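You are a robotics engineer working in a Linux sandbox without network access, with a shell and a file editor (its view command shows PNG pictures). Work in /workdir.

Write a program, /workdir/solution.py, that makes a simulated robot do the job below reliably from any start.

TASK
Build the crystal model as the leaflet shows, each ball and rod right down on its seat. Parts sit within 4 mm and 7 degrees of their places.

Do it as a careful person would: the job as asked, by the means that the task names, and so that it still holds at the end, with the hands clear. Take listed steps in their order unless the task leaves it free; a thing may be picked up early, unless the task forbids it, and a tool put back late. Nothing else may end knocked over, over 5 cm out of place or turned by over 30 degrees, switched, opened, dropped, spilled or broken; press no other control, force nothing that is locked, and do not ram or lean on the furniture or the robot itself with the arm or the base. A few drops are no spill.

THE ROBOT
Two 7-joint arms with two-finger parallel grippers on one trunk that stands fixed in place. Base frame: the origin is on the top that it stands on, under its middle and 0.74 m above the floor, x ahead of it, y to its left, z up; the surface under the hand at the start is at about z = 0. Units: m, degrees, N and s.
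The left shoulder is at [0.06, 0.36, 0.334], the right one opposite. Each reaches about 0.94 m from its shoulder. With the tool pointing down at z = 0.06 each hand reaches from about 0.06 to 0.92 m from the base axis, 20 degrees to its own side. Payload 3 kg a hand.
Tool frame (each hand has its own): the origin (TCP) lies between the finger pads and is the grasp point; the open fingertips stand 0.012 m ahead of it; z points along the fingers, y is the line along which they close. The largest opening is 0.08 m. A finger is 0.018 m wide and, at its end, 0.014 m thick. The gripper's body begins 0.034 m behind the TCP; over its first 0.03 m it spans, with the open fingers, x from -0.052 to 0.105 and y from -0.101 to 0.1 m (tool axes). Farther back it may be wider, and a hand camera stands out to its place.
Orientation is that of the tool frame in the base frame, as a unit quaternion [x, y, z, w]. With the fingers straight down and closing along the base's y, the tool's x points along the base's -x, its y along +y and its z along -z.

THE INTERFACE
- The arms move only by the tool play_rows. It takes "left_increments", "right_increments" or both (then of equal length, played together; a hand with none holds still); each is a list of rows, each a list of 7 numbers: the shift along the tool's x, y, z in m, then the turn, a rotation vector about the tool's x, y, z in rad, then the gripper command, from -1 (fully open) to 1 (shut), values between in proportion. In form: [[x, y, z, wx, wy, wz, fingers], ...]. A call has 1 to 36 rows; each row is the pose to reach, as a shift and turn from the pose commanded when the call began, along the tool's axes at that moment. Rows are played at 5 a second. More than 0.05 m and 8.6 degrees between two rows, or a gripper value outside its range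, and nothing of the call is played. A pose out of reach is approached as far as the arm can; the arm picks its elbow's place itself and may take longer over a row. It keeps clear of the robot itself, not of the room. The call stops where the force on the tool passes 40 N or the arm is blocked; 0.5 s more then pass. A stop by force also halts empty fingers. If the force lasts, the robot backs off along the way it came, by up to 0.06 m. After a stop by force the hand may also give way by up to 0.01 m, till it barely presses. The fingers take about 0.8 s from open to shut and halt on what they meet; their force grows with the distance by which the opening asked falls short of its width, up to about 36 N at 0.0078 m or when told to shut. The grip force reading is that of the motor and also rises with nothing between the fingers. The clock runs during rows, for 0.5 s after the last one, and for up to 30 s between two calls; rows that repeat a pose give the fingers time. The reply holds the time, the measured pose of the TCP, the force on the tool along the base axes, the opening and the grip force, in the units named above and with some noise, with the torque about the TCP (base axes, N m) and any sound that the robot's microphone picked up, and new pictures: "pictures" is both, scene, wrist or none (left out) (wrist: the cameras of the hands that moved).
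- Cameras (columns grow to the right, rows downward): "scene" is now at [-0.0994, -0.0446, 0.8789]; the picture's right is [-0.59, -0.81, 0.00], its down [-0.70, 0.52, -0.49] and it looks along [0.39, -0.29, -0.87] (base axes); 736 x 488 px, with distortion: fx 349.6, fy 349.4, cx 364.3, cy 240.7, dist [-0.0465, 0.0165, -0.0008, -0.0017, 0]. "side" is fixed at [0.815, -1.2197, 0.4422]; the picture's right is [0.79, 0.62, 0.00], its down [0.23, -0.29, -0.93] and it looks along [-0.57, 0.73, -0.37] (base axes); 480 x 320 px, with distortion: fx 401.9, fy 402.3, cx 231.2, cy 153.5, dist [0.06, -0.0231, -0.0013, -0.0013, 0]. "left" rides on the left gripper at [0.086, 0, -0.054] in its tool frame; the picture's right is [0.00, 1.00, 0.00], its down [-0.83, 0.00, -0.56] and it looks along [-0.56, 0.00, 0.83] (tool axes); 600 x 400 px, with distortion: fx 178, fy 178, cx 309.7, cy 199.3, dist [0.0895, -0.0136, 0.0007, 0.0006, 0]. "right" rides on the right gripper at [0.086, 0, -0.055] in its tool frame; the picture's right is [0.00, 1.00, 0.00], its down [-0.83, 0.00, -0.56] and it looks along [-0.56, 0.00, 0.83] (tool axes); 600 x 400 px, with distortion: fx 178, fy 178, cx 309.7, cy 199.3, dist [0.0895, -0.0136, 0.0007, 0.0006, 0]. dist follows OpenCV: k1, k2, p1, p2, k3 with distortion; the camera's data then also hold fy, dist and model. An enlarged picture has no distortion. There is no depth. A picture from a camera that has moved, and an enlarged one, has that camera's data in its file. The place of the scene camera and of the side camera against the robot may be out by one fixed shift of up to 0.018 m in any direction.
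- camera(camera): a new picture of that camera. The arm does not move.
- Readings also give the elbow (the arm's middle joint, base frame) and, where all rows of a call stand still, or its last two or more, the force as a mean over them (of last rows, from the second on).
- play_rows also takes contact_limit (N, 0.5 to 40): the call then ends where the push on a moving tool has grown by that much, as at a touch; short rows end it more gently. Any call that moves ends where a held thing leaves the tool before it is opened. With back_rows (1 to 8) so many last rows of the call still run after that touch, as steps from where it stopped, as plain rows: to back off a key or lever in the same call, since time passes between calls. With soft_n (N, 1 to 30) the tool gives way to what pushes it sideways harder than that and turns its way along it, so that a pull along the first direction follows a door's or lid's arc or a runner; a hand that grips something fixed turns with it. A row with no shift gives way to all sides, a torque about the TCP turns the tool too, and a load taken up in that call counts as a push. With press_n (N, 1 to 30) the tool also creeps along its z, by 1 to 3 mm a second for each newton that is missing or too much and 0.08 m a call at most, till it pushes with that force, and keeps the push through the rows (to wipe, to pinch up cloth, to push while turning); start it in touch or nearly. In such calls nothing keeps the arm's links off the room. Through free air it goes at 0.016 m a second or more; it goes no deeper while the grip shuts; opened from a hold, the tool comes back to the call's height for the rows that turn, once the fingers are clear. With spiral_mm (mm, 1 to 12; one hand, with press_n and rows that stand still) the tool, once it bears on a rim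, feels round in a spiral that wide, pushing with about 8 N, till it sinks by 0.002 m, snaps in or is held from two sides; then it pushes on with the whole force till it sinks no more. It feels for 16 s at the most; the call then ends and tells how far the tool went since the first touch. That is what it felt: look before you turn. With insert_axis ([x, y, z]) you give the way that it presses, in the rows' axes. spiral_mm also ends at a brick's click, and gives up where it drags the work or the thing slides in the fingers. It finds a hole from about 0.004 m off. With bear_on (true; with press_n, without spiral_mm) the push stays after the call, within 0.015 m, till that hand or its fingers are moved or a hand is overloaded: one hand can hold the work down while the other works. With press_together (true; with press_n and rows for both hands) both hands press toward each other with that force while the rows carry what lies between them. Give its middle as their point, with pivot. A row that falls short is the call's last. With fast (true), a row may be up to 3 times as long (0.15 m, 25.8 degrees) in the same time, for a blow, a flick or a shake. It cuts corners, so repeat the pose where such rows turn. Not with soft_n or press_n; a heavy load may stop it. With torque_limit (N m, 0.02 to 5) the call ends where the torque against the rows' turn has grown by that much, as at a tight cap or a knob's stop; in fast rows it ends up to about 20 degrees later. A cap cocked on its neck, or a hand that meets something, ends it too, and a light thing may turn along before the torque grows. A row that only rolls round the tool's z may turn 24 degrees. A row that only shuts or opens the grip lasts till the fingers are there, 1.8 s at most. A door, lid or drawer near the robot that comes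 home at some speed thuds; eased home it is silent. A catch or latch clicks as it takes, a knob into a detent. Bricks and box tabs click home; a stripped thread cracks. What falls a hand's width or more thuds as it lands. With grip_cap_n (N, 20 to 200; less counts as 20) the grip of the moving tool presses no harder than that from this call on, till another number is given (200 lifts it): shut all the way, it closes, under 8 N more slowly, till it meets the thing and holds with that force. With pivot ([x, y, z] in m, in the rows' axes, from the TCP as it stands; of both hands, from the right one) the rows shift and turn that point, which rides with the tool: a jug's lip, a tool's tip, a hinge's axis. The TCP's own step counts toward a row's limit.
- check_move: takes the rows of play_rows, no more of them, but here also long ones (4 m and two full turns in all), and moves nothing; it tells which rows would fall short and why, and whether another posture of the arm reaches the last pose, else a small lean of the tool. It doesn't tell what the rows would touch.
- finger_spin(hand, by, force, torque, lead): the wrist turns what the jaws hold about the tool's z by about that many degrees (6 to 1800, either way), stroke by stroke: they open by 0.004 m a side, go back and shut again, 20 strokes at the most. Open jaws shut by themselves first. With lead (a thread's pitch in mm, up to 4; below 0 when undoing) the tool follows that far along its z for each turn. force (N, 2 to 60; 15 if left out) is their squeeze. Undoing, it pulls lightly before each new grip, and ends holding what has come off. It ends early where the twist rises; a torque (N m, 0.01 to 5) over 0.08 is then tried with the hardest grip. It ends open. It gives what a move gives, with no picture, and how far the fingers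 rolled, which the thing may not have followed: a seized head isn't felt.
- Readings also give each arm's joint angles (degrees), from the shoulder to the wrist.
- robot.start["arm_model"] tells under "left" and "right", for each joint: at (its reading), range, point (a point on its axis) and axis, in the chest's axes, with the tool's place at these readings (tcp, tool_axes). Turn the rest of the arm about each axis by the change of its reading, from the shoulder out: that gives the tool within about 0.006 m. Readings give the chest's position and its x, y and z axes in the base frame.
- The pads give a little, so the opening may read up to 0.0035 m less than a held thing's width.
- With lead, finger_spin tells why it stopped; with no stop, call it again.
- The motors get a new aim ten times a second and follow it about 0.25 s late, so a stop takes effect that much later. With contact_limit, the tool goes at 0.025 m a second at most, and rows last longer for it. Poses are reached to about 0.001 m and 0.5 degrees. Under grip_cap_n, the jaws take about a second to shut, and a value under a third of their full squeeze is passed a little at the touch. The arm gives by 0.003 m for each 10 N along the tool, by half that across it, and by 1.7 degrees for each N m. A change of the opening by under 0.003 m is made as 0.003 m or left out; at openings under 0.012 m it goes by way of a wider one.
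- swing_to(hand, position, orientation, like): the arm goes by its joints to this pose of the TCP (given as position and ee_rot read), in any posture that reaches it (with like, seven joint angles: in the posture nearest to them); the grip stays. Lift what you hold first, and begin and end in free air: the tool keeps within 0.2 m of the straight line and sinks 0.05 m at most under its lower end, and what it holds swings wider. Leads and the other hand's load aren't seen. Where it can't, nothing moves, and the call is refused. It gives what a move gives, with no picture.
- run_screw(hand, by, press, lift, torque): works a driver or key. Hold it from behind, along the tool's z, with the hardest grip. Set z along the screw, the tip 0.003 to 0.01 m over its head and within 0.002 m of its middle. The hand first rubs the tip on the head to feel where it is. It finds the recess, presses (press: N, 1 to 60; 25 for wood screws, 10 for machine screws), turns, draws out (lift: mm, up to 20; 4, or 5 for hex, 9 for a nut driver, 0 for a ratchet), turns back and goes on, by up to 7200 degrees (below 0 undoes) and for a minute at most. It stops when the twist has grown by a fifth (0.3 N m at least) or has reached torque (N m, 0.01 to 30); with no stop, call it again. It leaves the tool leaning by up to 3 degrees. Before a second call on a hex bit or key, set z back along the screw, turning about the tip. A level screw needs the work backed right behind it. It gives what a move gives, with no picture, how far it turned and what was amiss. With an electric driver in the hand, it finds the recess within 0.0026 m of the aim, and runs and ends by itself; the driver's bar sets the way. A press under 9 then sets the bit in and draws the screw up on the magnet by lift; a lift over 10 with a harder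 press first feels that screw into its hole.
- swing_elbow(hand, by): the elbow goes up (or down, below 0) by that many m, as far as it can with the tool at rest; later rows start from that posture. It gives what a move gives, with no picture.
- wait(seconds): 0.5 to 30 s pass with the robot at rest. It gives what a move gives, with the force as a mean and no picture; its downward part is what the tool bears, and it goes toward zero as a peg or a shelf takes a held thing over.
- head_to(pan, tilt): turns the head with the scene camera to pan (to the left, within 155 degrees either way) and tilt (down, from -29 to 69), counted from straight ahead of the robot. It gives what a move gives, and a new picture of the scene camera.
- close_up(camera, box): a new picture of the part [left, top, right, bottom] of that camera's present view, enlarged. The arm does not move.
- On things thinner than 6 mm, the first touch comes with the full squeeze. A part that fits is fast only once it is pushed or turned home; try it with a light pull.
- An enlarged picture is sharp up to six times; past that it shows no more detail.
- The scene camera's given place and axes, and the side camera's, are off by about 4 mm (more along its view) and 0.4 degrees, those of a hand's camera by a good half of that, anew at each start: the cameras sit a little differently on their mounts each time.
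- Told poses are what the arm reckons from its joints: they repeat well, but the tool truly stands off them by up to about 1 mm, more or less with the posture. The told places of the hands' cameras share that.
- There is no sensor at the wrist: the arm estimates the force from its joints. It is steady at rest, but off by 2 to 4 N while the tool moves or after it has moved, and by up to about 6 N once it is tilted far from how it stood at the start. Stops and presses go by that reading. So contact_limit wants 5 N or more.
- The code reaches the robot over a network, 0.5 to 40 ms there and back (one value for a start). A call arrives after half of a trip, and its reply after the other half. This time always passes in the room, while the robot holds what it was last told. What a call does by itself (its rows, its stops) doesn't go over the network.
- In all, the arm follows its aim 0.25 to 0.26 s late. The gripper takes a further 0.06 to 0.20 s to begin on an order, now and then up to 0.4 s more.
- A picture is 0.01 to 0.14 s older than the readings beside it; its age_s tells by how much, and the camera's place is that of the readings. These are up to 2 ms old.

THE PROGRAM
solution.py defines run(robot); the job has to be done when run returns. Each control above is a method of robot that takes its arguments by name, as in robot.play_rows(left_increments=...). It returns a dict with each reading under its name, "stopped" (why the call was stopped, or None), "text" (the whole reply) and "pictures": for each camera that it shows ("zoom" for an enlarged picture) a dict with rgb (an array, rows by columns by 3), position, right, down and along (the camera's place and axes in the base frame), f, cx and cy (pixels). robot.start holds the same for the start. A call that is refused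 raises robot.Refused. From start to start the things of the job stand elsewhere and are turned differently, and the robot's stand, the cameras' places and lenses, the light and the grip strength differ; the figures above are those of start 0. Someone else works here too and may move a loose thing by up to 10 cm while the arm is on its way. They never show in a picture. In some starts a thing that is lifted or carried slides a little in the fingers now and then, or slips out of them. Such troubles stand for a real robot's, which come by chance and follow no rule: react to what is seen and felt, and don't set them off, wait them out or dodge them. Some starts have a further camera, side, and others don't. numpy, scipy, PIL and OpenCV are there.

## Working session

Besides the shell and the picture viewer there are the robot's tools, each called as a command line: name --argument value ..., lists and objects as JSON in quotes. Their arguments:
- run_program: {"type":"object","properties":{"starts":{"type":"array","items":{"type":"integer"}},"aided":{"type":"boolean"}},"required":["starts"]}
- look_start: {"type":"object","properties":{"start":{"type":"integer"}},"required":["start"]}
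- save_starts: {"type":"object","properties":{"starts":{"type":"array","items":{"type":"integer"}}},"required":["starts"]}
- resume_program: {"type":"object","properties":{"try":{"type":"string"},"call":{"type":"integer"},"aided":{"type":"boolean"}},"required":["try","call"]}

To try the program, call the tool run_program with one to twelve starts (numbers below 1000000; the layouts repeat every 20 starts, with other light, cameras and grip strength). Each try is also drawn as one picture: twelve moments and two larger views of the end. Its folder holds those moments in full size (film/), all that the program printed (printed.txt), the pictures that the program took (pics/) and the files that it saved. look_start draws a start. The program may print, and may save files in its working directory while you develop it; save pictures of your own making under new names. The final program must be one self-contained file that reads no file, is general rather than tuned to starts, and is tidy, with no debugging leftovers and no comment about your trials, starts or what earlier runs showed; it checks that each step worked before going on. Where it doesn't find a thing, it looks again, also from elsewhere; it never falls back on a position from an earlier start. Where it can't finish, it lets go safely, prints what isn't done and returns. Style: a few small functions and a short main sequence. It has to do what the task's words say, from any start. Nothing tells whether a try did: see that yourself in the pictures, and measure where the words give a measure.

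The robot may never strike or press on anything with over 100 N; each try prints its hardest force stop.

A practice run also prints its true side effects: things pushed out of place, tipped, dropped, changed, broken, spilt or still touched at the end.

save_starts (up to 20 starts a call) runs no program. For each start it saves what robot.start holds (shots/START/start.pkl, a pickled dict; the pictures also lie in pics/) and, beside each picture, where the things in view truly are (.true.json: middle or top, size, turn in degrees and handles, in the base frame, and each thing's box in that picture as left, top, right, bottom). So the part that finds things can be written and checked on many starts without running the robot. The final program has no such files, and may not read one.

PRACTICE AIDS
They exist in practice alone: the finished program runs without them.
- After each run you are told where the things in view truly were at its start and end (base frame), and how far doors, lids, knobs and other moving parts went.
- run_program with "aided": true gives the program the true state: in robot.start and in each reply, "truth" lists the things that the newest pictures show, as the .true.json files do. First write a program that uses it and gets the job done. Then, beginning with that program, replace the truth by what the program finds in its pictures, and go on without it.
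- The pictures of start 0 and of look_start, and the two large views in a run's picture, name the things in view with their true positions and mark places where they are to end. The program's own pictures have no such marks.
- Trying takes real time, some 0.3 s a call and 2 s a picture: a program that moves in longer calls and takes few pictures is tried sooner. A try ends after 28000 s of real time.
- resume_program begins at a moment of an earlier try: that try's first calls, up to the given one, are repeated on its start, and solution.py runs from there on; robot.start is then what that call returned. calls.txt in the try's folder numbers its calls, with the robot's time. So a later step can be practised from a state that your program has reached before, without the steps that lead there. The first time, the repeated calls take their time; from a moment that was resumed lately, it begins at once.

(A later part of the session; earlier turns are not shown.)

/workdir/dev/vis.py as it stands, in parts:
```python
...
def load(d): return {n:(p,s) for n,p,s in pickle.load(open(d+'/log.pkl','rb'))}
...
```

```bash
cd /workdir; cat src/f_job.py
```

```text
# ---------------------------------------------------------------- the bench


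@dataclass
class Bench:
    """What is known of the table: the plates, the loose parts and the parts on their seats."""
    arm: Arm
    plates: dict = field(default_factory=dict)
    loose: list = field(default_factory=list)
    built: dict = field(default_factory=dict)
    filled: set = field(default_factory=set)        # every seat that has had its part
    targets: list = field(default_factory=list)     # the seats that the part in the fingers may go to
    failures: int = 0                               # since that part was picked up
    tried: list = field(default_factory=list)       # the grips that have failed since then
    detours: int = 0                                # how often a part was put on a spare seat

    @property
    def things(self):
        return [*self.plates.values(), *self.built.values(), *self.loose]

    def goal(self, seat):
        return Thing(seat.kind, self.plates[seat.plate].at(seat.spot), self.plates[seat.plate].R)

    def next_seats(self):
        """The empty seats of the first unfinished step; the nearest, where the arm needs most room, comes first."""
        empty = next(filter(None, ([seat for seat in step if seat not in self.built] for step in LEAFLET)), [])
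        return sorted(empty, key=lambda seat: radius(self.goal(seat).p))

    def spare_seats(self, kind, away_from=SHOULDER):
        free = [s for s in SPARE if s.kind == kind and all(distance(self.goal(s), t) > 0.003 for t in self.loose)]
        return sorted(free, key=lambda seat: -norm((self.goal(seat).p - away_from)[:2]))[:3]

    def is_over(self, part, kind, margin):
        plate = self.plates[kind]
        return np.all(np.abs(plate.local(part.p)[:2]) < plate.shape.box[1, :2] + margin)

    def strays(self):
        """The loose parts that lie on the base, or have left their places when their turn has come."""
        due = {seat.kind for seat in [*self.filled, *self.next_seats()]}
        placed = [t for t in self.loose if (t.axis[2] > 0.95 if t.shape.stems else self.is_over(t, 'tray', 0))]
        return [t for t in self.loose if self.is_over(t, 'base', 0.005) or t.kind in due and t not in placed]

    def route(self, stops, load, without=None):
        """The way from each of these poses to the next."""
        gap, things = max(self.arm.opening, self.arm.gap), [t for t in self.things if t is not without]
        return [pose for a, b in zip(stops, stops[1:]) for pose in route(a, b, gap, things, load)]

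    def toil(self, stops, load, without=None):
        """How hard it is for the arm, in its best posture, to get to these poses in turn and away again."""
        way, linkage = self.route([HUB, *stops, HUB], load, without), self.arm.linkage
        return linkage.hardship(linkage.postures, [HUB] + way).min()


def go(bench, goal, work=(), onward=()):
    """Travel to the goal, in a posture in which the arm can also go through the poses of its work there and onward.
    Returns whether there was such a way. With a load, the posture is only changed where it has to be."""
    arm, rest = bench.arm, [*work, goal, *onward]
    rest += bench.route([rest[-1], HUB], arm.load)
    direct = arm.hardship(bench.route([arm.pose, goal], arm.load) + rest)
    fresh = arm.linkage.hardship(arm.linkage.postures, [HUB] + bench.route([HUB, goal], arm.load) + rest)
    step = 0.03 if arm.load else 0.045
    if direct > fresh.min() + (DETOUR if arm.load else 0.5):
        arm.move(bench.route([arm.pose, HUB], arm.load), step)
        arm.swing(arm.linkage.postures[fresh.argmin()])
    way = bench.route([arm.pose, goal], arm.load)
    if arm.hardship(way + rest) == np.inf or not arm.reaches([*way, *work]) or onward and not arm.reaches(way + onward):
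        return False
    arm.move(way, step)
    return True


def visit(bench, poses):
    """Bring the hand to each of these poses that is free and in reach, from the nearer end of the row."""
    arm = bench.arm
    for p, R in min(poses, poses[::-1], key=lambda row: norm(row[0][0] - arm.pose[0])):
        free = p[1] < 0.12 and clearance(p[None], R[None], arm.gap, bench.things, arm.load)[0] > 0.02
        if free and go(bench, (p, R)):
            yield


def look_round(bench, thing, margin):
    """Enlarged pictures of a thing from three sides."""
    arm, bearing = bench.arm, heading(thing.p - SHOULDER)
    poses = [arm.viewpoint(thing.p, bearing + yaw, tilt, 0.4) for yaw, tilt in ((-65, 30), (0, 40), (75, 30))]
    return [arm.look(extent(thing, margin)) for _ in visit(bench, poses)]


def overview(bench, spread, jitter):
    """Pictures of the whole work area from above, from a zigzag of places that widens with the spread."""
    arm, middle = bench.arm, bench.plates['base'].p[0] if bench.plates else 0.32
    row = np.linspace(-0.95, -0.13, 5) if spread % 2 else np.linspace(-1.02, 0, 6)
    poses = [arm.viewpoint(np.array([middle - 0.055, y + jitter, 0]), 0, 19 - 4.5 * spread * (-1) ** i, 0.46)
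             for i, y in enumerate(row)]
    return [arm.picture((170, top, 430, top + 173), arm.held()) for _ in visit(bench, poses) for top in (0, 85)]


def second_look(bench, part):
    """A part that isn't upright, as enlarged pictures and the count of its kind show it; or None."""
    views, others = look_round(bench, part, 0.025), [t for t in bench.things if t is not part]
    if len(views) < 2:
        return part
    if not part.shape.radius:
        return find_rod(views, others, part)
    doubt = 0.15 + (missing(bench, part.kind) < 0) * (1 if part.kind == 'red ball' else -1)
    return identify(Thing(part.shape.colour, part.p), views, others, doubt)


def calibrate(bench, views):
    """Find how the camera sits on the hand, from views of the base from several sides."""
    base = find_square(views, 'base', [])
    if not base:
        raise Trouble('the base was not found')
    views = look_round(bench, base, 0.012) + views
    for reach in (0.006, 0.002):
        fit([base], views, [base], (0.005, 0.005, 0.001), (0, 0, 2), reach, mount=bench.arm.mount)


def standing_rods(bench, views):
    """The corner rods that stand, upright or a little aslant, in the rack or on a seat that still counts as empty."""
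    places = [bench.goal(seat) for seat in SPARE + bench.next_seats() if seat.kind == 'corner rod']
    ways, shares = WAYS[angle(WAYS, UP) < 11], {}
    for rod in (rod for rod in places if all(distance(rod, t) > 0 for t in bench.loose)):
        foot = rod.p - 0.058 * UP
        way = ways[shaft_contrast(views, bench.things, foot + 0.01 * ways, foot + 0.105 * ways).argmax()]
        aslant = Thing(rod.kind, foot + 0.058 * way, align(UP, way))
        upright, leaning = (fit([t], views, bench.things + [t], (0.001, 0.001, 0.0005), t is aslant, 0.002)
                            for t in (rod, aslant))
        shares[rod if upright > leaning - 0.12 else aslant] = max(upright, leaning - 0.12)
    rods = sorted((rod for rod in shares if shares[rod] > 0.5), key=shares.get, reverse=True)
    return rods[:missing(bench, 'corner rod')]


def missing(bench, kind):
    """How many parts of that kind are not accounted for."""
    wanted = sum(seat.kind == kind for step in LEAFLET for seat in step)
    return wanted - sum(t.kind == kind for t in bench.things + bench.arm.held())


def leaflet_wall(tray):
    """The leaflet leans back behind the tray; this slab stands in front of wherever it may be."""
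    R, foot = turn('y', 68), np.array([tray.at(tray.shape.marks[0][0])[:, 0].min() - 0.015, -0.75, 0])
    return Thing('leaflet', foot - R @ [0.14, 0, 0.1], R)


def find_plates(bench, views, scene):
    plates = {kind: find_square(views, kind, scene, bench.plates.get(kind)) for kind in PLATES}
    for kind, plate in plates.items():
        if not plate:
            raise Trouble(f'the {kind} was not found')
    if bench.plates:
        quarters = np.round((heading(bench.plates['base'].R[:, 0]) - heading(plates['base'].R[:, 0])) / 90)
        plates['base'].R = plates['base'].R @ turn('z', 90 * quarters)
    bench.plates = dict(plates, leaflet=leaflet_wall(plates['tray']))


def take_stock(bench, views):
    """Work out from these views where everything is, and which of the seated parts are still on their seats."""
    def unseated(parts):
        return [b for b in balls if all(norm(b.p - t.p) > 0.012 for t in parts if t.shape.radius)]

    def present(part):
        found = any(norm(b.p - part.p) < (0.011 if part.kind == 'stemmed ball' else 0.003) for b in balls)
        return found or fit([part], views, scene, 0.001, 0.5) > 0.3

    balls = [ball for colour in CHROMA for ball in find_balls(views, colour)]
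    find_plates(bench, views, [*bench.built.values(), *unseated(bench.built.values())])
    seated = {seat: bench.goal(seat) for seat in bench.filled}
    scene = [*bench.plates.values(), *seated.values(), *unseated(seated.values())]
    bench.built = {seat: bench.goal(seat) for seat, part in seated.items() if present(part)}
    bench.loose = unseated(bench.built.values())
    bench.loose = list(filter(None, [identify(b, views, [t for t in bench.things if t is not b]) for b in bench.loose]))
    if missing(bench, 'frame'):
        bench.loose += filter(None, [find_frame(views, bench.things)])
    if missing(bench, 'corner rod') > 0:
        bench.loose += standing_rods(bench, views)
    while missing(bench, 'corner rod') > 0 and (rod := find_rod(views, bench.things)):
        bench.loose.append(rod)


def release_leaning(bench, views):
    """A stemmed ball stays aslant in its hole after a knock; it counts as loose again if the hand can get at it."""
    for seat in (seat for seat in list(bench.built) if seat.kind == 'stemmed ball'):
        part = bench.built[seat]
        ball, others = Thing('red', part.p), [t for t in bench.things if t is not part]
        share = fit([ball], views, others + [ball], (0.005, 0.005, 0.001), 0, 0.008)
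        aslant = Thing(part.kind, ball.p, align(UP, ball.p - part.p + 0.095 * UP))
        if share < 0.4 or norm(ball.p - part.p) < 0.0045:
            continue
        if bench.failures < 4 and transfers({aslant: 0}, part, others):
            del bench.built[seat]
            bench.loose.append(aslant)
        else:
            print('A stemmed ball leans in its hole and cannot be set right.')


def survey(bench, attempt):
    """Look over the table, from more and more places till all parts are accounted for."""
    views = []
    for spread in (1, 2, 3):
        views += overview(bench, spread, 0.02 * ((attempt + 1) % 3 - 1))
        if len(views) < 6:
            raise Trouble('the arm could not look over the table')
        if not bench.arm.mount.any():
            calibrate(bench, views)
        take_stock(bench, views)
        if not any(missing(bench, kind) for kind in OPENING):
            break
    askew = [t for t in bench.loose if t.kind != 'frame' and t.axis[2] < (0.9999 if t.shape.radius else 0.95)]
    bench.loose = list(filter(None, [second_look(bench, t) if t in askew else t for t in bench.loose]))
    release_leaning(bench, views)


# ---------------------------------------------------------------- looking closely

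def close_ups(arm, thing):
    """Enlarged pictures of a part: of its ball, its ends or its eyes."""
    shape = thing.shape
    heights = itertools.compress((0, 0.014 - shape.foot, shape.foot - 0.01), (shape.radius, shape.stems, shape.hold))
    spots = [((0, 0, z), 0.021) for z in heights] or [((*at, 0), 0.035) for at in CORNERS]
    return [arm.look(thing.at(spot) + r * WAYS) for spot, r in spots]


def relocate(body, views, scene, twist):
    """Fit things that move as one to new views, from close by or else from farther off."""
    before = [thing.copy() for thing in body]
    for reach in (0.003, 0.008):
        for thing, old in zip(body, before):
            thing.p, thing.R = old.p, old.R
        share = fit(body, views, scene, (0.002, 0.002, 0.0007), twist, reach)
        if share > 0.6:
            break
    if share < 0.4 or norm(body[0].p - before[0].p) > 0.01:
        raise Trouble(f'the {body[0].kind} is not where it was')


def spot_part(bench, part):
    """Look again where a loose part lies."""
    relocate([part], close_ups(bench.arm, part), bench.things, (0.3, 0.3, 2) if part.axis[2] > 0.9999 else 3)


def rocked(frame):
    """The frame tipped a little either way about each of its sides."""
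    sides = [(frame.at((*at, 0)), frame.R @ turn('z', 90 * i)) for i, at in enumerate(EDGES)]
    return [frame.seen_from(p, R).moved(p, R @ turn('y', tip)) for p, R in sides for tip in (-5, -2.5, 2.5, 5)]


def slips(bench, part, views):
    """Guesses at how a part may lie after it has slid or swung in the fingers. A rod that points at the camera
    shows too little to be borne out."""
    p, R = bench.arm.pose
    if part.shape.width < 0.02:
        shifts = ([-s * part.axis for s in np.arange(-0.012, 0.033, 0.004)] if part.shape.hold else
                  [R @ (x, 0, z) for x in np.arange(-0.024, 0.025, 0.008) for z in (0, 0.005)])
        guesses = [part.moved(shift).seen_from(p, R).moved(p, R @ turn('y', pitch))
                   for shift in shifts for pitch in range(-24, 25, 4 if part.shape.hold else 8)]
        least = min(0.22, 0.8 * norm(np.cross(part.axis, unit(views[0].p - part.p)))) * bool(part.shape.hold)
        return [t for t in guesses if norm(np.cross(t.axis, unit(views[0].p - t.p))) >= least]
    ball = Thing(part.shape.colour, part.p)
    fit([ball], views, bench.things + [ball], 0.005, 0, 0.008)
    part, ways = Thing(part.kind, ball.p, part.R), WAYS[angle(WAYS, part.axis) < 50]
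    if part.shape.stems:
        return aim_stem(part, views, bench.things, ways)
    swung = [part.turned(R @ turn('y', pitch) @ R.T) for pitch in range(-45, 46, 10)]
    return [aim_bore(part, views, bench.things, ways, held=True)[0]] + swung


def spot_load(bench):
    """Look how the part lies in the fingers; where it isn't as expected, search for it."""
    arm = bench.arm

    def match(part, views, slack=1, reach=0.004):
        share = fit([part], views, bench.things + [part], slack * np.array([0.0012, 0.0007, 0.0012]),
                    slack * np.array([1.5, 2, 1.5]), reach, arm.pose[1])
        if part.shape.stems or not part.shape.radius:
            return share
        plain, = bore_contrast(part, views, bench.things, part.axis[None], held=True)
        return share - 0.3 + np.clip(2 * plain, 0, 0.3)

    def settle(part, views, slack):
        reaches = {part: 0.003 + 0.001 * slack, part.copy(): 0.0012}
        merits = {guess: match(guess, views, slack, reach) for guess, reach in reaches.items()}
        if part.kind == 'frame' and merits[part] < 0.85:
            merits.update((guess, match(guess, views)) for guess in rocked(part))
        return max(merits.items(), key=lambda pair: pair[1])

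    expected, = arm.held()
    views = close_ups(arm, expected)
    part, merit = settle(expected.copy(), views, 1)
    if merit < (0.86 if part.shape.hold else 0.72):
        views.append(arm.look(extent(part, 0.025)))
        guess = max(slips(bench, expected, views), key=lambda guess: match(guess, views, 2, 0.005))
        other, other_merit = settle(guess, close_ups(arm, guess), 2)
        if other_merit > merit + 0.05:
            part, merit = other, other_merit
    if merit < 0.35:
        raise Misgrip(f'the {part.kind} was not made out in the fingers')
    arm.load = part.seen_from(*arm.pose)


def spot_seat(bench, seat):
    """Look again where the seat's plate stands with all that is on it, most closely at the seat."""
    arm, goal, plate = bench.arm, bench.goal(seat), bench.plates[seat.plate]
    socket = goal.p - (goal.shape.foot - seat.depth) * UP
    views = [arm.look(extent(plate)), arm.look(socket + block([-0.03] * 3, [0.03, 0.03, 0.01]))]
    body = [plate] + [part for other, part in bench.built.items() if other.plate == seat.plate]
    relocate(body, views, bench.things + arm.held(), (0, 0, 0.7))
    if goal.shape.stems:
        fit(body, views[1:], bench.things + arm.held(), (0.001, 0.001, 0), 0, 0.0015, near=socket)


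# ---------------------------------------------------------------- taking and seating a part

def errands(bench):
    """What to pick up next, in order of preference: parts of one kind, and the seats that they may go to.
    Strays come first, before more is built round them, and then whatever keeps the hand from them."""
    empty, strays = bench.next_seats(), bench.strays()
    for part in strays:
        own, spare = [seat for seat in empty if seat.kind == part.kind], bench.spare_seats(part.kind)
        yield [part], spare + own if part.shape.stems else own + spare
    for part in strays if bench.detours < 8 and all(seat.kind != 'frame' for seat in bench.built) else ():
        for other in blockers(part, bench.things):
            if spare := bench.spare_seats(other.kind, part.p):
                yield [other], spare
    for kind in dict.fromkeys(seat.kind for seat in empty):
        own = [seat for seat in empty if seat.kind == kind]
        yield [t for t in bench.loose if t.kind == kind and t not in strays], own + bench.spare_seats(kind)


def urgency(bench, part):
    """A cost for each part: balls that crowd the frame go first, and stemmed balls that bar the way to the base."""
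    kind = {'stemmed ball': 'base', 'green ball': 'frame', 'red ball': 'frame'}.get(part.kind)
    return sum(30 * norm(part.p - t.p) for t in [bench.plates['base'], *bench.loose] if t.kind == kind)


def plans(bench, parts, targets):
    """Ways to pick up one of these parts, the best first: part, grip, load, opening, its seats and the next stop.
    The last resort is any grip that gets it out of a tight spot, to lay it down elsewhere."""
    def toil(_, part, grip, load, placing):
        return sum(bench.toil(stops, load, part) for stops in ([[grip, placing]] if direct else [[grip], [placing]]))

    for seat in targets if parts else ():
        options = transfers({t: urgency(bench, t) for t in parts}, bench.goal(seat), bench.things)[:180:3]
        for direct in (True, False):
            for _, part, grip, load, placing in ranked(options, toil):
                yield part, grip, load, OPENING[part.kind], targets, placing if direct else HUB
    for part in parts:
        for _, grip, opening in snatches(part, bench.things)[:200:4]:
            yield part, grip, part.seen_from(*grip), opening, [], HUB


def reach_for(bench):
    """Bring the open hand above the next part; returns it, its grip and the load that it will be."""
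    for errand in errands(bench):
        for part, grip, load, opening, targets, stop in plans(bench, *errand):
            bench.arm.opening, bench.targets = opening, targets
            above = raised(grip, max(extent(part, 0.035)[:, 2].max() - grip[0][2], 0.05))
            untried = all(apart(grip, other) > 0.04 for other in bench.tried)
            if untried and go(bench, above, [grip], bench.route([above, stop], load, part)):
                return part, grip, load
    bench.tried = []
    raise Trouble(f'no {bench.next_seats()[0].kind} was found that can be picked up')


def take(bench):
    """Pick up the next part."""
    arm = bench.arm
    part, grip, load = reach_for(bench)
    hand, planned = Thing('hand', *grip).seen_from(part.p, part.R), load.moved(*grip).seen_from(part.p, part.R)
    if part.kind != 'corner rod' or part.axis[2] > 0.95:        # a lying rod's outline is lost among its shadows
        spot_part(bench, part)
    hand, width = hand.moved(part.p, part.R), min(part.shape.width, arm.opening - 0.008)
    bench.tried.append(grip)
    arm.move([raised((hand.p, hand.R), 0.025)], 0.02)
    arm.move([(hand.p, hand.R)], 0.005, contact_limit=10)
    arm.grip(0)
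    if not 0.65 * width < arm.gap < width + 0.002:
        raise Trouble(f'the fingers missed the {part.kind}')
    bench.loose = [t for t in bench.loose if t is not part]
    bench.built = {seat: t for seat, t in bench.built.items() if t is not part}
    bench.failures, bench.tried = 0, []
    arm.load, arm.span = planned.moved(part.p, part.R).seen_from(*arm.pose), arm.gap
    arm.load.p[1] = load.p[1]
    arm.move([raised(arm.pose, 0.012), raised(arm.pose, 0.05)], 0.012)


def carry(bench, targets):
    """Bring the load to above the first of these seats that it can get to; returns that seat."""
    def toil(_, pose):
        direct = arm.hardship(bench.route([arm.pose, pose, HUB], arm.load))
        return direct if direct < np.inf else DETOUR + bench.toil([pose], arm.load)

    arm = bench.arm
    spot_load(bench)
    for seat in targets:
        for _, pose in ranked(hand_poses(arm.load, bench.goal(seat), bench.things), toil):
            if go(bench, raised(pose, seat.depth + 0.04), [pose]):
                return seat
    raise Misgrip(f'the {arm.load.kind} cannot be brought to a seat as it is held')


def line_up(bench, seat, nudge):
    """Bring the load to just above its seat by sight, nudged toward the camera; returns the pose that seats it."""
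    arm = bench.arm
    for height in (0.012, 0.003):
        spot_load(bench)
        if angle(arm.held()[0].axis, UP) > 8:
            raise Misgrip(f'the {seat.kind} has swung in the fingers')
        spot_seat(bench, seat)
        p, R = seat_pose(arm.load, bench.goal(seat), arm.pose[1])
        if clearance(p[None], R[None], OPENING[seat.kind], bench.things)[0] < 0:
            raise Misgrip(f'there is no room to seat the {seat.kind} as it is held')
        pose = p + nudge * unit(R @ arm.eye.p * [1, 1, 0]), R
        arm.move([raised(pose, seat.depth + height + lift) for lift in (0.005, 0)], 0.005, contact_limit=14)
    return pose


def press_home(bench, seat, pose):
    """Lower the load till it bears firmly; returns how far short of its seat it then is."""
    arm = bench.arm
    for limit in (12, 24):
        if not arm.follow([raised(pose, -0.01)], 0.003, contact_limit=limit):
            return np.inf
        short = arm.pose[0][2] - pose[0][2]
        if not 0.002 < short < seat.depth - 0.003:
            break
    if short < 0.005:
        spot_load(bench)
        part, = arm.held()
        aslant = 0 if part.kind in BORED else angle(part.axis, UP)          # its peg keeps a ball straight
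        short = max(norm(part.p - bench.goal(seat).p), aslant / 2000)
    return short


def put(bench, seat):
    """Put the load on its seat, let it go and see that it sits there."""
    arm, side = bench.arm, 1
    for nudge in (0, 0.0015, -0.0015, 0.003, -0.003):
        pose = line_up(bench, seat, side * nudge)
        short = press_home(bench, seat, pose)
        if short < 0.0035:
            break
        if not nudge and short < seat.depth:
            side = -1
        arm.move([raised(arm.pose, 0.012), raised(pose, seat.depth + 0.025)], 0.008)
    else:
        raise Misgrip(f'the {seat.kind} did not go onto its seat')
    arm.load, part = None, bench.goal(seat)
    bench.loose.append(part)
    arm.grip(OPENING[seat.kind])
    arm.move([raised(arm.pose, 0.01), raised(arm.pose, 0.06)], 0.015)
    share = fit([part], close_ups(arm, part), bench.things, (0.001, 0.001, 0.002), 1.5)
    if share < 0.45 or norm(part.p - bench.goal(seat).p) > 0.0035:
        raise Trouble(f'the {seat.kind} does not sit on its seat')
    if seat in SPARE:
        bench.detours += 1
        raise Trouble(f'the {seat.kind} had to be set down on the way')
    bench.loose.remove(part)
    bench.built[seat] = bench.goal(seat)
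    bench.filled.add(seat)


def resting_poses(load, tray, things):
    """Poses, the best first, that have the load on the tray with room round it, lying as low as it can or upright."""
    spheres, fingers = load.beads(), np.vstack([block(*box) for box in hand_boxes(0.05)])
    points = spheres[:, :3] @ STANCES.swapaxes(1, 2)
    low = np.minimum(np.min(points[..., 2] - spheres[:, 3], axis=1), np.min(STANCES[:, 2] @ fingers.T, axis=1))
    offsets = np.c_[points.mean(axis=1)[:, :2], low]
    costs = 200 * (points[..., 2].max(axis=1) - low) + angle(STANCES[..., 2], -UP) / 30
    if load.kind in BORED:
        costs += np.minimum(angle(STANCES @ load.axis, UP), angle(STANCES @ load.axis, -UP)) / 15
    best = np.repeat(np.argsort(costs)[:144], 49)
    spots = tray.at([(x, y, TRAY_TOP) for x in np.linspace(-0.08, 0.08, 7) for y in np.linspace(-0.08, 0.08, 7)] * 144)
    P, R = spots - offsets[best], STANCES[best]
    room = clearance(P, R, 0.05, [Thing('rests', tray.p, tray.R) if t is tray else t for t in things], load)
    costs = costs[best] + strain(P, R) + 20 * norm(spots - tray.p) + 0.1 / np.clip(room - 0.003, 1e-9, 1)
    poses = []
    for i in np.argsort(costs)[:600]:
        if room[i] > 0.004 and all(apart((P[i], R[i]), other) > 0.045 for other in poses):
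            poses.append((P[i], R[i]))
    return poses[:25]


def set_down(bench):
    """Lay the load down on the tray to take it anew, if possible so that it can be stood up from there."""
    def handy(pose):
        part, spare = arm.load.moved(*pose), bench.spare_seats(arm.load.kind)
        return not spare or transfers({part: 0}, bench.goal(spare[0]), bench.things + [part])

    arm = bench.arm
    with suppress(Misgrip):
        spot_load(bench)
    poses = resting_poses(arm.load, bench.plates['tray'], bench.things)
    for pose in itertools.chain(filter(handy, poses), poses):
        if go(bench, raised(pose, 0.04), [pose]):
            arm.follow([raised(pose, -0.005)], 0.004, contact_limit=8)
            kind, arm.load = arm.load.kind, None
            raise Trouble(f'the {kind} had to be laid down on the way')
    raise Trouble(f'no free spot was found for the {arm.load.kind}')


# ---------------------------------------------------------------- the job

def make_room(arm):
    """Park the left hand aside, and stretch the right arm till its elbow is well off the wall behind."""
    start = arm.robot.start
    way = ([0.52, 0.42, 0.38] - np.array(start['left_position'])) @ Rot.from_quat(start['left_ee_rot']).as_matrix()
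    shifts = np.linspace(0 * way, way, int(norm(way) / 0.04) + 2)[1:]
    arm.note(arm.robot.play_rows(left_increments=[[*shift.tolist(), 0, 0, 0, -1] for shift in shifts]))
    p, R = arm.pose
    arm.follow([(p + max(0.43 - radius(p), 0) * unit((p - SHOULDER) * [1, 1, 0]), R)])


def build(bench):
    """Fill the empty seats in the leaflet's order. A part that keeps failing as it is held is put by and taken anew."""
    while empty := bench.next_seats():
        if not bench.arm.load:
            take(bench)
        targets = [seat for seat in bench.targets if (seat in empty and bench.failures < 2) or seat in SPARE]
        if bench.failures > 2 or not targets:
            set_down(bench)
        put(bench, carry(bench, targets))


def back_off(arm):
    """Get clear of the work after a trouble."""
    with suppress(Trouble):
        if not arm.load:
            arm.grip(max(arm.gap + 0.008, 0.024))
        p, R = arm.pose
        for out in (0, 0.015, 0.03, 0.06):
            way = in_steps([(p, R), (p + 0.06 * UP + out * unit(p - SHOULDER) * [1, 1, 0], R)], 0.015)
            if arm.reaches(way):
                arm.follow(way)
                break


def run(robot):
    bench, trouble = Bench(Arm(robot)), None
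    make_room(bench.arm)
    for attempt in range(30):
        try:
            if not isinstance(trouble, Misgrip):
                survey(bench, attempt)
            if not bench.next_seats():
                print('The model is built.')
                return
            trouble = None
            build(bench)
        except Trouble as error:
            print(f'Trying again: {error}.')
            trouble, bench.failures = error, bench.failures + 1
            back_off(bench.arm)
        if bench.failures > 7:
            break
    if bench.arm.load:
        with suppress(Trouble):
            set_down(bench)
        back_off(bench.arm)
    print('Not on its seat:', ', '.join(seat.kind for step in LEAFLET for seat in step if seat not in bench.built))
```

```bash
cd /workdir; cat dev/wrap.py | head -150; ls runs/028_start81 | head; cat runs/028_start81/printed.txt | tail -30 | cut -c1-250
```

```text
# ================= development wrapper =================
import pickle as _pk, time as _tm, sys as _sys, os as _os, traceback as _tb
_LOGF=open('log.txt','w'); _REC=[]; _S={'n':0,'t':0,'truth':[],'fit':0}
def _log(*a):
    print(f"[{_S['n']:4d} {_S['t']:6.1f}]",*a,file=_LOGF); _LOGF.flush()
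def _mm(v): return '('+' '.join(f'{x*1e3:.1f}' for x in v)+')'
class _Robot:
    def __init__(s,r): s._r=r; s.start=r.start; s.Refused=r.Refused
    def __getattr__(s,name):
        f=getattr(s._r,name)
        def g(**k):
            _S['n']+=1
            if name=='play_rows' and 'drop' in _S:
                row,g_=_S.pop('drop'); rows=k['right_increments']
                if row>=len(rows)-1: _S['drop']=max(0,row-len(rows)-2),g_
                else:
                    for x in rows[row:]: x[6]=g_
                    f(**k); _log('SABOTAGE row',row,'of',len(rows)); _S['n']+=1; k=dict(right_increments=[[0,0,0,0,0,0,1]]*3)
            try: r=f(**k)
            except s._r.Refused as e:
                _log('REFUSED',name,e); _S['n']-=1; raise
            if 'clock' in r: _S['t']=r['clock']
            if r.get('truth'): _S['truth']=r['truth']
            extra=[l[:160] for l in r['text'].split('\n') if l and not l.startswith(('left_','right_','chest','head','clock','right joints allow','stopped in'))]
            if name in ('swing_elbow','swing_to') or name=='play_rows' and 'right_increments' in k:
                err=''
                if 'goal' in _S:
                    (p,R),ld=_S.pop('goal'); p1,R1=np.array(r['right_position']),Rot.from_quat(r['right_ee_rot']).as_matrix(); tip=ld.at([0,0,-ld.shape.foot]) if ld else np.zeros(3)
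                    err='err '+_mm(p1-p)+(' tip '+_mm(p1+R1@tip-p-R@tip) if ld else '')
                _log('  play' if name=='play_rows' else '  '+name,len(k.get('right_increments',())),k.get('contact_limit',''),_mm(r['right_position']),err,'F',r['right_force'],'gap',r['right_finger_gap'],'q',np.round(r['right_joint angles']).astype(int),'elb',np.round(r['right_elbow'],2),(r['stopped'] or '')[:70],extra or '')
            elif name=='check_move' and 'every row is in reach' not in r['text']: _log('  check',r['text'][:260].replace('\n',' '))
            elif name=='close_up': r['pictures']['zoom']['call']=_S['n']
            return r
        return g
_P0=Arm.play
def _play(s,poses,**k):
    _S['goal']=poses[-1],s.load; return _P0(s,poses,**k)
Arm.play=_play
_V0=View.__init__
def _vinit(s,picture,mount,fingers=()):
    _V0(s,picture,mount,fingers); s.meta={k:v for k,v in picture.items() if k!='rgb'}; s.mount=mount
View.__init__=_vinit
def _pack(t): return (t.kind,t.p.copy(),t.R.copy())
def _truth(t):
    key={'base':'base','frame':'frame','stemmed ball':'stemmed'}.get(t.kind,t.kind); c=t.at([0,0,{'base':.018,'stemmed ball':-.0415}.get(t.kind,0)])
    T=[x for x in _S['truth'] if key in x['name'] and (t.kind!='red ball' or 'stemmed' not in x['name']) and norm(np.array(x['centre'])-c)<.025]
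    return f"true-est {_mm(np.array(T[0]['centre'])-c)} tilt {T[0]['tilt']}" if T else ''
_fit0=fit
def fit(things,views,scene,shift,twist,reach=0.003,axes=np.eye(3),mount=None,near=None):
    who=_sys._getframe(1).f_code.co_name; b=things[0].copy()
    if who=='relocate': who=_sys._getframe(2).f_code.co_name
    rec=dict(who=who,n=_S['n'],things=[scene.index(t) if t in scene else _pack(t) for t in things],scene=[_pack(t) for t in scene],views=[(v.meta,v.fingers,v.mount.copy()) for v in views],args=(shift,twist,reach,axes,None,near))
    s=_fit0(things,views,scene,shift,twist,reach,axes,mount,near); t=things[0]
    rec['after']=[_pack(x) for x in things]; rec['share']=s
    if who=='match': who='spot_load' if _sys._getframe(2).f_code.co_name=='settle' else ''; rec['who']=who
    if who in ('calibrate','spot_load','spot_part','spot_seat','put'):
        _REC.append(rec); _log(f'#{len(_REC)-1}',who+'*'*(near is not None),t.kind,f'share {s:.2f} d',_mm((t.p-b.p)@axes),'rot',np.round(np.degrees(Rot.from_matrix(t.R@b.R.T).as_rotvec())@axes,1),f'tilt {angle(t.axis,UP):.1f}',_truth(t))
    return s
def _wrap(name,after=None):
    f=globals()[name]
    def g(*a,**k):
        t=_tm.process_time()
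        try: r=f(*a,**k)
        except Trouble as e:
            _log('TROUBLE in',name,':',e); raise
        if after: after(a,r,_tm.process_time()-t)
        return r
    globals()[name]=g
def _keep(who,views,things):
    _REC.append(dict(who=who,n=_S['n'],views=[(v.meta,v.fingers,v.mount.copy()) for v in views],scene=[_pack(x) for x in things],things=[],after=[])); return f'#{len(_REC)-1}'
def _desc(x): return f'{x.kind} {_mm(x.p)} tilt {angle(x.axis,UP):.0f} head {heading(x.axis):.0f} {_truth(x)}'
def _stock(a,r,t):
    b=a[0]; _log(_keep('stock',a[1],b.things),f'STOCK cpu {t:.1f} mount',_mm(b.arm.mount),'missing',{k:missing(b,k) for k in OPENING if missing(b,k)},'built',len(b.built),[_desc(x) for x in b.loose if angle(x.axis,UP)>2])
_wrap('take_stock',_stock)
_id0=identify
def identify(ball,views,scene,*a):
    r=_id0(ball,views,scene,*a)
    if _sys._getframe(1).f_code.co_name=='second_look': _log(_keep('second',views,scene+[r]*bool(r)),'SECOND',r and _desc(r))
    return r
_wrap('find_rod',lambda a,r,t:_log(_keep('shafts',a[0],a[1]+[r]*bool(r)),f'SHAFTS cpu {t:.1f}',r and _desc(r)))
_wrap('slips',lambda a,r,t:_log(_keep('slips',a[2],a[0].things+[a[1]]),'SEARCH',a[1].kind))
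import json as _js
_START=_os.getcwd().rsplit('start',1)[-1]; _SAB=_js.loads('''@SAB@''').get(_START,[]); _CNT={}
class _Done(Exception): pass
_STRESS=bool(_SAB)
def _took(a,r,t):
    b=a[0]; arm=b.arm; k=arm.load.kind; ax=arm.load.axis; _S['none']=0
    _log(f'TOOK {k} cpu {t:.1f} posture',np.round(posture(*arm.pose),2),'load',_mm(arm.load.p),f'tilt {np.degrees(np.arctan2(ax[0],-ax[2])):.0f} roll {np.degrees(np.arcsin(ax[1])):.0f}','SNATCH' if not b.targets else 'TOSPARE' if b.targets[0] in SPARE else '')
    if _SAB and len(b.built)>=_SAB[0][0] and not b.strays() and b.targets and b.targets[0] not in SPARE and arm.held()[0].axis[2]>.98:
        _S['drop']=_SAB[0][1],1-(arm.gap+.014)/.04; _S['until']=len(b.built); _SAB.pop(0)
_wrap('take',_took)
_t1=take
def take(b):
    if _STRESS and not _SAB and len(b.built)>_S['until'] and not b.strays() and not any(missing(b,k) for k in OPENING): _log('TROUBLE none: STRESS PASSED'); raise _Done
    try: _t1(b)
    except Trouble as e:
        _S['none']=_S.get('none',0)+('picked up' in str(e))
        if _STRESS and _S['none']>1: _log('TROUBLE none: STRESS FAILED'); raise _Done
        raise
_wrap('put',lambda a,r,t:_log(f'PUT {a[1].kind} {len(a[0].built)} cpu {t:.1f} posture',np.round(posture(*a[0].arm.pose),2)))
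_wrap('press_home',lambda a,r,t:_log(f'  short {r*1e3:.1f}'))
for _n in ('carry','survey','set_down'): _wrap(_n)
_run0=run
def run(robot):
    np.set_printoptions(suppress=True,linewidth=200)
    try: _run0(_Robot(robot))
    except _Done: print('practice stress test ended early')
    except Exception:
        _log(_tb.format_exc()); raise
    finally: _log(f'END cpu {_tm.process_time():.0f}'); _pk.dump(_REC,open('rec.pkl','wb'))
calls.txt
film
film.png
log.txt
pics
printed.txt
rec.pkl
solution.py
Trying again: the stemmed ball had to be set down on the way.
Trying again: a move was stopped: stopped in row 5 (right hand): the arm was blocked (forearm on something outside); the commanded pose is now the measured one.
A stemmed ball leans in its hole and cannot be set right.
A stemmed ball leans in its hole and cannot be set right.
The model is built.
```

```bash
cd /workdir; grep -n "" runs/028_start81/log.txt | sed -n '/TOOK frame/,$p' | cut -c1-260 | head -70
```

```text
476:[ 549  693.1] TOOK frame cpu 1.0 posture [  0.46 -63.11   0.08 -30.29  -0.    -0.    -0.  ] load (0.7 -70.0 4.8) tilt 0 roll -0 
477:[ 553  693.1] #210 spot_load frame share 0.94 d (0.4 -0.8 -0.1) rot [-0.1  0.1 -0. ] tilt 0.2 
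478:[ 553  693.1] #211 spot_load frame share 0.93 d (0.4 -0.8 -0.1) rot [-0.1  0.1 -0.1] tilt 0.2 
479:[ 555  699.1]   play 22  (367.0 -487.9 221.9) err (-0.1 0.2 -1.0) tip (-0.1 0.0 -1.2) F [-1.1, -0.4, -1.4] gap 0.0069 q [-48 -32  29 165  21  46  44] elb [ 0.02 -0.26  0.64]  
480:[ 559  699.1] #212 spot_load frame share 0.95 d (-0.2 -0.1 0.2) rot [ 0.  -0.   0.1] tilt 0.2 
481:[ 559  699.1] #213 spot_load frame share 0.94 d (-0.2 -0.1 0.2) rot [ 0.  -0.   0.1] tilt 0.2 
482:[ 561  699.1] #214 spot_seat base share 0.74 d (-0.3 1.2 0.7) rot [0.  0.  0.1] tilt 0.0 
483:[ 562  702.3]   play 8 14 (366.5 -486.3 196.2) err (-0.3 0.2 0.3) tip (-0.3 0.2 0.2) F [0.9, 0.2, 0.2] gap 0.0069 q [-48 -28  30 166  21  40  44] elb [ 0.04 -0.27  0.65]  
484:[ 566  702.3] #215 spot_load frame share 0.94 d (0.2 0.2 0.1) rot [-0.   0.2 -0. ] tilt 0.2 
485:[ 566  702.3] #216 spot_load frame share 0.94 d (0.2 0.2 0.1) rot [-0.   0.2 -0. ] tilt 0.2 
486:[ 568  702.3] #217 spot_seat base share 0.74 d (-0.1 0.4 0.2) rot [0. 0. 0.] tilt 0.0 
487:[ 569  704.6]   play 4 14 (366.8 -486.6 186.7) err (0.2 -0.2 -0.4) tip (0.2 -0.1 -0.4) F [0.2, 0.8, -2.1] gap 0.0069 q [-49 -26  31 166  21  38  45] elb [ 0.04 -0.28  0.65]  
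488:[ 570  707.2]   play 12 12 (367.3 -486.0 166.5) err (0.7 0.4 10.4) tip (0.7 0.5 10.6) F [-1.5, -0.1, -1.3] gap 0.0069 q [-49 -21  32 167  20  33  46] elb [ 0.06 -0.29  0.65] stopped in row 10 (right hand): the force on the tool changed by as mu 
489:[ 574  707.2] #218 spot_load frame share 0.94 d (-0.3 -0.2 -0.1) rot [ 0.1 -0.2 -0. ] tilt 0.3 
490:[ 574  707.2] #219 spot_load frame share 0.95 d (-0.3 -0.2 -0.1) rot [ 0.1 -0.2 -0. ] tilt 0.3 
491:[ 574  707.2]   short 0.9
492:[ 575  708.8]   play 2  (366.3 -486.6 166.6) err (-1.0 -0.6 0.1) F [-0.4, 0.0, -2.0] gap 0.0158 q [-49 -22  32 167  20  33  45] elb [ 0.06 -0.29  0.65]  
493:[ 576  710.5]   play 6  (366.6 -486.2 226.2) err (0.3 0.4 -0.4) F [0.3, 0.0, -2.1] gap 0.0158 q [-47 -32  28 164  20  47  45] elb [ 0.02 -0.25  0.64]  
494:[ 580  710.5] #220 put frame share 0.86 d (0.3 -0.3 0.5) rot [-0.   0.  -0.1] tilt 0.0 
495:[ 580  710.5] PUT frame 15 cpu 2.4 posture [  0.33 -22.37   0.23 -59.6   -0.01   0.     0.  ]
496:[ 583  720.7]   play 30  (376.0 -717.3 80.8) err (0.1 0.9 -0.3) F [0.3, -1.0, 1.0] gap 0.0502 q [-50  22  12 134 -68  52 -32] elb [ 0.19 -0.5   0.6 ]  
497:[ 584  720.7] #221 spot_part green ball share 1.00 d (0.3 0.5 0.1) rot [ 0. -0. -0.] tilt 0.0 
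498:[ 585  721.9]   play 3  (376.2 -718.7 56.2) err (0.0 -1.0 -0.0) F [-0.1, -1.5, -0.2] gap 0.0502 q [-50  25  11 133 -70  50 -29] elb [ 0.21 -0.51  0.59]  
499:[ 586  723.4]   play 6 10 (381.0 -720.8 45.3) err (4.8 -3.1 14.1) F [-1.2, -1.2, -0.9] gap 0.0502 q [-49  28  11 132 -72  50 -27] elb [ 0.22 -0.51  0.58] stopped in row 5 (right hand): the arm was blocked (forearm on somethi ['the right forearm leant on so
500:[ 586  723.4] TROUBLE in take : a move was stopped: stopped in row 5 (right hand): the arm was blocked (forearm on something outside); the commanded pose is now the measured one
501:[ 587  724.6]   play 2  (380.1 -720.8 45.1) err (-0.9 0.0 -0.2) F [-1.0, -1.3, -1.0] gap 0.0581 q [-49  28  11 132 -72  50 -27] elb [ 0.21 -0.51  0.58]  ['the right forearm leant on something, up to 10 N', 'hardest press of base, trunk or arm so far: 44 N'
502:[ 589  726.3]   play 6  (380.2 -720.0 104.0) err (0.1 0.8 -1.1) F [0.8, -1.4, -1.8] gap 0.0581 q [-50  18  12 135 -65  52 -34] elb [ 0.19 -0.48  0.61]  ['the right forearm leant on something, up to 5 N', 'hardest press of base, trunk or arm so far: 44 N', 
503:[ 591  730.6]   play 18  (328.5 -968.7 385.0) err (0.2 1.0 0.3) F [-0.9, -0.3, -1.0] gap 0.0581 q [-67  25   7  76 -16  87 -59] elb [ 0.15 -0.55  0.59]  ['hardest press of base, trunk or arm so far: 44 N', 'stops so far: 1']
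504:[ 595  733.9]   play 13  (386.7 -764.6 366.4) err (-0.7 0.1 0.0) F [-0.8, -1.3, -2.0] gap 0.0581 q [-56   4  11 107 -17  86 -41] elb [ 0.13 -0.44  0.64]  ['hardest press of base, trunk or arm so far: 44 N', 'stops so far: 1']
505:[ 599  737.2]   play 13  (328.0 -559.7 384.8) err (-0.3 -0.0 0.1) F [-1.5, -0.1, -2.8] gap 0.0581 q [-50 -34  15 141  -1  84 -38] elb [ 0.01 -0.26  0.64]  ['hardest press of base, trunk or arm so far: 44 N', 'stops so far: 1']
506:[ 603  740.5]   play 13  (386.3 -354.5 367.3) err (-1.1 0.2 0.9) F [-1.3, -2.1, -0.9] gap 0.0581 q [-39 -31  34 136  12  94 -14] elb [ 0.01 -0.26  0.64]  ['hardest press of base, trunk or arm so far: 44 N', 'stops so far: 1']
507:[ 606  743.6]   play 12  (461.0 -530.1 379.3) err (1.0 -0.1 -0.7) F [-0.7, 0.9, -0.2] gap 0.0581 q [-50 -11  28 121  -2  87 -23] elb [ 0.1  -0.34  0.66]  ['hardest press of base, trunk or arm so far: 44 N', 'stops so far: 1']
508:[ 607  745.6]   swing_to 0  (460.0 -530.0 380.1)  F [-1.7, -1.5, -1.4] gap 0.0581 q [ -8 -10 -12 120  -8  88 -17] elb [ 0.08 -0.38  0.66]  ['hardest press of base, trunk or arm so far: 44 N', 'stops so far: 1']
509:[ 609  750.0]   play 19  (327.7 -150.3 384.8) err (-0.6 -0.6 0.1) F [-0.5, -0.7, -3.0] gap 0.0581 q [ 14 -33  16 139  15  86  23] elb [-0.05 -0.36  0.64]  ['hardest press of base, trunk or arm so far: 44 N', 'stops so far: 1']
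510:[ 611  750.0] #222 STOCK cpu 4.4 mount (1.1 1.4 -4.8 1.8 0.8 -1.5) missing {} built 15 []
511:[ 614  767.2]   play 32  (300.8 -884.6 82.4) err (-2.9 -0.4 1.4) F [1.5, 3.0, -4.3] gap 0.0502 q [-54  40 -25 104  55  74  30] elb [ 0.19 -0.59  0.53]  ['hardest press of base, trunk or arm so far: 44 N', 'stops so far: 1']
512:[ 615  767.2] #223 spot_part green ball share 0.99 d (0.1 0.5 0.1) rot [ 0.   0.1 -0. ] tilt 0.1 
513:[ 616  768.4]   play 3  (304.4 -883.9 56.2) err (0.6 -0.1 0.1) F [-1.1, 1.5, -3.6] gap 0.0502 q [-54  44 -24 102  57  73  30] elb [ 0.19 -0.6   0.51]  ['hardest press of base, trunk or arm so far: 44 N', 'stops so far: 1']
514:[ 617  770.3]   play 7 10 (303.9 -883.6 30.8) err (0.1 0.2 -0.3) F [0.4, 1.7, -4.5] gap 0.0502 q [-55  46 -23 101  58  72  28] elb [ 0.19 -0.61  0.5 ]  ['hardest press of base, trunk or arm so far: 44 N', 'stops so far: 1']
515:[ 618  771.5]   play 2  (303.7 -883.5 30.7) err (-0.2 0.1 -0.1) F [-0.9, 1.0, -2.9] gap 0.0356 q [-55  46 -23 101  58  72  28] elb [ 0.19 -0.61  0.5 ]  ['hardest press of base, trunk or arm so far: 44 N', 'stops so far: 1']
516:[ 619  773.4]   play 7  (303.7 -883.8 80.5) err (0.0 -0.3 -0.2) tip (0.2 -0.2 -0.2) F [-0.9, 3.0, -4.4] gap 0.0356 q [-54  41 -24 103  55  75  31] elb [ 0.19 -0.59  0.53]  ['hardest press of base, trunk or arm so far: 44 N', 'stops so far: 1']
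517:[ 619  773.4] TOOK green ball cpu 2.7 posture [  0.58 -65.05   0.08 -75.09  -0.     0.74   0.  ] load (0.2 0.0 7.7) tilt 42 roll -0 
518:[ 620  773.4] #224 spot_load green ball share 0.99 d (0.7 -0.3 -0.5) rot [ 0.1 -0.4  0. ] tilt 0.1 
519:[ 620  773.4] #225 spot_load green ball share 0.99 d (0.7 -0.3 -0.5) rot [ 0.1 -0.4  0. ] tilt 0.1 
520:[ 622  780.5]   play 31  (223.6 -439.4 236.0) err (1.5 0.7 0.2) tip (1.4 0.7 0.3) F [-0.9, -1.5, -1.7] gap 0.0356 q [-23 -30  -9 162   2  89  10] elb [-0.02 -0.34  0.65]  ['hardest press of base, trunk or arm so far: 44 N', 'stops so far: 1']
521:[ 623  780.5] #226 spot_load green ball share 0.67 d (0.5 -0.4 0.4) rot [0.4 0.3 0.4] tilt 0.9 
522:[ 623  780.5] #227 spot_load green ball share 0.89 d (0.6 -0.5 0.3) rot [-0.2 -0.5 -0.2] tilt 0.3 
523:[ 625  780.5] #228 spot_seat base share 0.64 d (0.3 0.1 -0.2) rot [0. 0. 0.] tilt 0.0 
524:[ 626  783.2]   play 8 14 (222.9 -440.1 206.9) err (-0.2 -0.0 -0.5) tip (-0.1 -0.1 -0.5) F [-0.6, -1.4, -1.5] gap 0.0356 q [-23 -26 -10 164   2  83   9] elb [-0.   -0.35  0.65]  ['hardest press of base, trunk or arm so far: 44 N', 'stops so far: 1']
525:[ 627  783.2] #229 spot_load green ball share 0.94 d (0.1 0.0 0.1) rot [0.5 0.6 0.4] tilt 0.7 
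526:[ 627  783.2] #230 spot_load green ball share 0.95 d (0.1 0.0 0.1) rot [0.5 0.6 0.4] tilt 0.7 
527:[ 629  783.2] #231 spot_seat base share 0.67 d (0.1 0.1 0.7) rot [ 0.  0. -0.] tilt 0.0 
528:[ 630  785.1]   play 4 14 (223.2 -439.5 199.3) err (-0.1 0.6 0.2) tip (-0.2 0.6 0.2) F [-1.5, -0.8, -1.7] gap 0.0356 q [-23 -24 -10 165   3  81   8] elb [ 0.   -0.35  0.65]  ['hardest press of base, trunk or arm so far: 44 N', 'stops so far: 1']
529:[ 631  787.1]   play 9 12 (223.9 -440.3 186.2) err (0.6 -0.2 10.1) tip (0.5 -0.2 10.1) F [-1.5, -1.3, -2.0] gap 0.0356 q [-23 -22 -10 165   3  78   8] elb [ 0.02 -0.36  0.66] stopped in row 7 (right hand): the force on the tool changed by as muc ['hardest 
530:[ 632  787.1] #232 spot_load green ball share 0.89 d (0.1 0.1 -0.1) rot [-0.3 -1.2 -0.3] tilt 1.0 
531:[ 632  787.1] #233 spot_load green ball share 0.90 d (0.1 0.1 -0.1) rot [-0.2 -1.2 -0.3] tilt 1.0 
532:[ 632  787.1]   short 0.6
533:[ 633  788.4]   play 2  (223.9 -440.1 186.1) err (0.0 0.2 -0.1) F [-1.4, -1.5, -2.3] gap 0.0495 q [-23 -22 -10 165   3  78   8] elb [ 0.01 -0.36  0.66]  ['hardest press of base, trunk or arm so far: 44 N', 'stops so far: 1']
534:[ 634  790.1]   play 6  (223.1 -440.6 245.5) err (-0.8 -0.5 -0.6) F [-0.4, -0.4, -4.5] gap 0.0495 q [-23 -31 -10 162   2  91  10] elb [-0.03 -0.34  0.65]  ['hardest press of base, trunk or arm so far: 44 N', 'stops so far: 1']
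535:[ 635  790.1] #234 put green ball share 0.99 d (0.6 -0.5 -0.2) rot [-0.1 -0.7  0. ] tilt 0.8 
536:[ 635  790.1] PUT green ball 16 cpu 1.2 posture [  0.18 -26.3    0.25 -13.84   0.     0.74   0.  ]
537:[ 638  798.3]   play 22  (370.8 -777.3 80.7) err (0.5 0.4 -1.9) F [-0.6, -0.6, -1.5] gap 0.0495 q [-35  26 -18 124  14  45  -4] elb [ 0.22 -0.5   0.58]  ['hardest press of base, trunk or arm so far: 44 N', 'stops so far: 1']
538:[ 639  798.3] #235 spot_part red ball share 0.99 d (0.0 0.4 0.2) rot [0.1 0.1 0. ] tilt 0.1 
539:[ 640  799.5]   play 3  (370.5 -776.9 58.3) err (0.1 0.4 0.5) F [-1.4, -0.8, -1.6] gap 0.0495 q [-35  29 -18 123  15  42  -4] elb [ 0.23 -0.51  0.57]  ['hardest press of base, trunk or arm so far: 44 N', 'stops so far: 1']
540:[ 641  801.4]   play 7 10 (370.5 -777.5 33.2) err (0.1 -0.2 0.4) F [-1.4, 0.8, -1.4] gap 0.0495 q [-36  32 -16 122  17  40  -5] elb [ 0.24 -0.52  0.56]  ['hardest press of base, trunk or arm so far: 44 N', 'stops so far: 1']
541:[ 642  802.7]   play 2  (370.5 -777.5 33.3) err (0.0 0.0 0.1) F [-1.5, 0.5, -1.3] gap 0.034 q [-36  32 -16 122  17  40  -5] elb [ 0.24 -0.52  0.56]  ['hardest press of base, trunk or arm so far: 44 N', 'stops so far: 1']
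542:[ 643  804.7]   play 7  (370.2 -777.7 83.1) err (-0.3 -0.2 -0.2) tip (-0.3 -0.2 -0.2) F [-1.7, -0.6, -3.0] gap 0.034 q [-35  26 -19 124  14  45  -3] elb [ 0.22 -0.5   0.59]  ['hardest press of base, trunk or arm so far: 44 N', 'stops so far: 1']
543:[ 643  804.7] TOOK red ball cpu 3.2 posture [  0.52 -53.4    0.08  -6.59  -0.     0.21  -0.  ] load (0.1 0.0 8.5) tilt 12 roll -0 
544:[ 644  804.7] #236 spot_load red ball share 0.95 d (-0.0 -0.7 -0.1) rot [-0.1  0.7 -0. ] tilt 0.8 
545:[ 644  804.7] #237 spot_load red ball share 0.95 d (-0.1 -0.7 -0.1) rot [-0.1  0.6 -0. ] tilt 0.8 
```

```bash
cd /workdir; grep -n "" runs/028_start81/log.txt | sed -n '500p;501p' | cut -c150-600; grep -B2 -A3 "^\[ 58[3-6]" runs/028_start81/log.txt | grep -i "play 30" | cut -c1-50; sed -n '583,587p' runs/028_start81/calls.txt | cut -c1-400; python3 - <<'E'
import pickle,numpy as np
R=pickle.load(open('/workdir/runs/028_start81/rec.pkl','rb'))
r=R[222]
for k,p,M in r['scene']: print(k,np.round(p*1e3), np.round(np.degrees(np.arctan2(M[1,0],M[0,0]))))
E
ls runs/028_start81/film; ls runs/028_start81/pics | sed -n '1,3p'; ls runs/028_start81/pics | grep -v json | awk -F_ '$1>575 && $1<600'
```

```text
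ded pose is now the measured one
 0.58]  ['the right forearm leant on something, up to 10 N', 'hardest press of base, trunk or arm so far: 44 N', 'stops so far: 1']
[ 583  720.7]   play 30  (376.0 -717.3 80.8) err (
583 720.7 s play_rows
584 720.7 s close_up
585 721.9 s play_rows
586 723.4 s play_rows
587 724.6 s play_rows
base [ 297. -496.    1.] 8.0
rack [ 285. -232.    2.] -4.0
tray [ 254. -770.   -1.] -3.0
leaflet [ -59. -750.   92.] 0.0
green ball [ 218. -437.   41.] 8.0
stemmed ball [ 307. -565.  112.] 8.0
green ball [ 376. -555.   41.] 8.0
corner rod [ 376. -555.  107.] 8.0
green ball [ 356. -417.   41.] 8.0
green ball [ 238. -575.   41.] 8.0
corner rod [ 218. -437.  107.] 8.0
frame [ 297. -496.  161.] 8.0
red ball [ 297. -496.   41.] 8.0
centre rod [ 297. -496.  111.] 8.0
stemmed ball [ 287. -427.  112.] 8.0
corner rod [ 238. -575.  107.] 8.0
stemmed ball [ 228. -506.  112.] 8.0
corner rod [ 356. -417.  107.] 8.0
stemmed ball [ 366. -486.  112.] 8.0
green ball [ 308. -881.   25.] 0.0
green ball [ 372. -722.   25.] 0.0
green ball [ 366. -830.   25.] 0.0
green ball [ 363. -884.   25.] 0.0
red ball [ 370. -776.   25.] 0.0
00_0s.png
01_30s.png
02_74s.png
03_131s.png
04_175s.png
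05_219s.png
06_276s.png
07_344s.png
08_444s.png
09_622s.png
10_767s.png
11_928s.png
000_left.json
000_left.png
000_right.json
577_zoom.png
578_zoom.png
583_zoom.png
584_zoom.png
585_zoom.png
586_zoom.png
592_zoom.png
593_zoom.png
594_zoom.png
595_zoom.png
598_zoom.png
599_zoom.png
```

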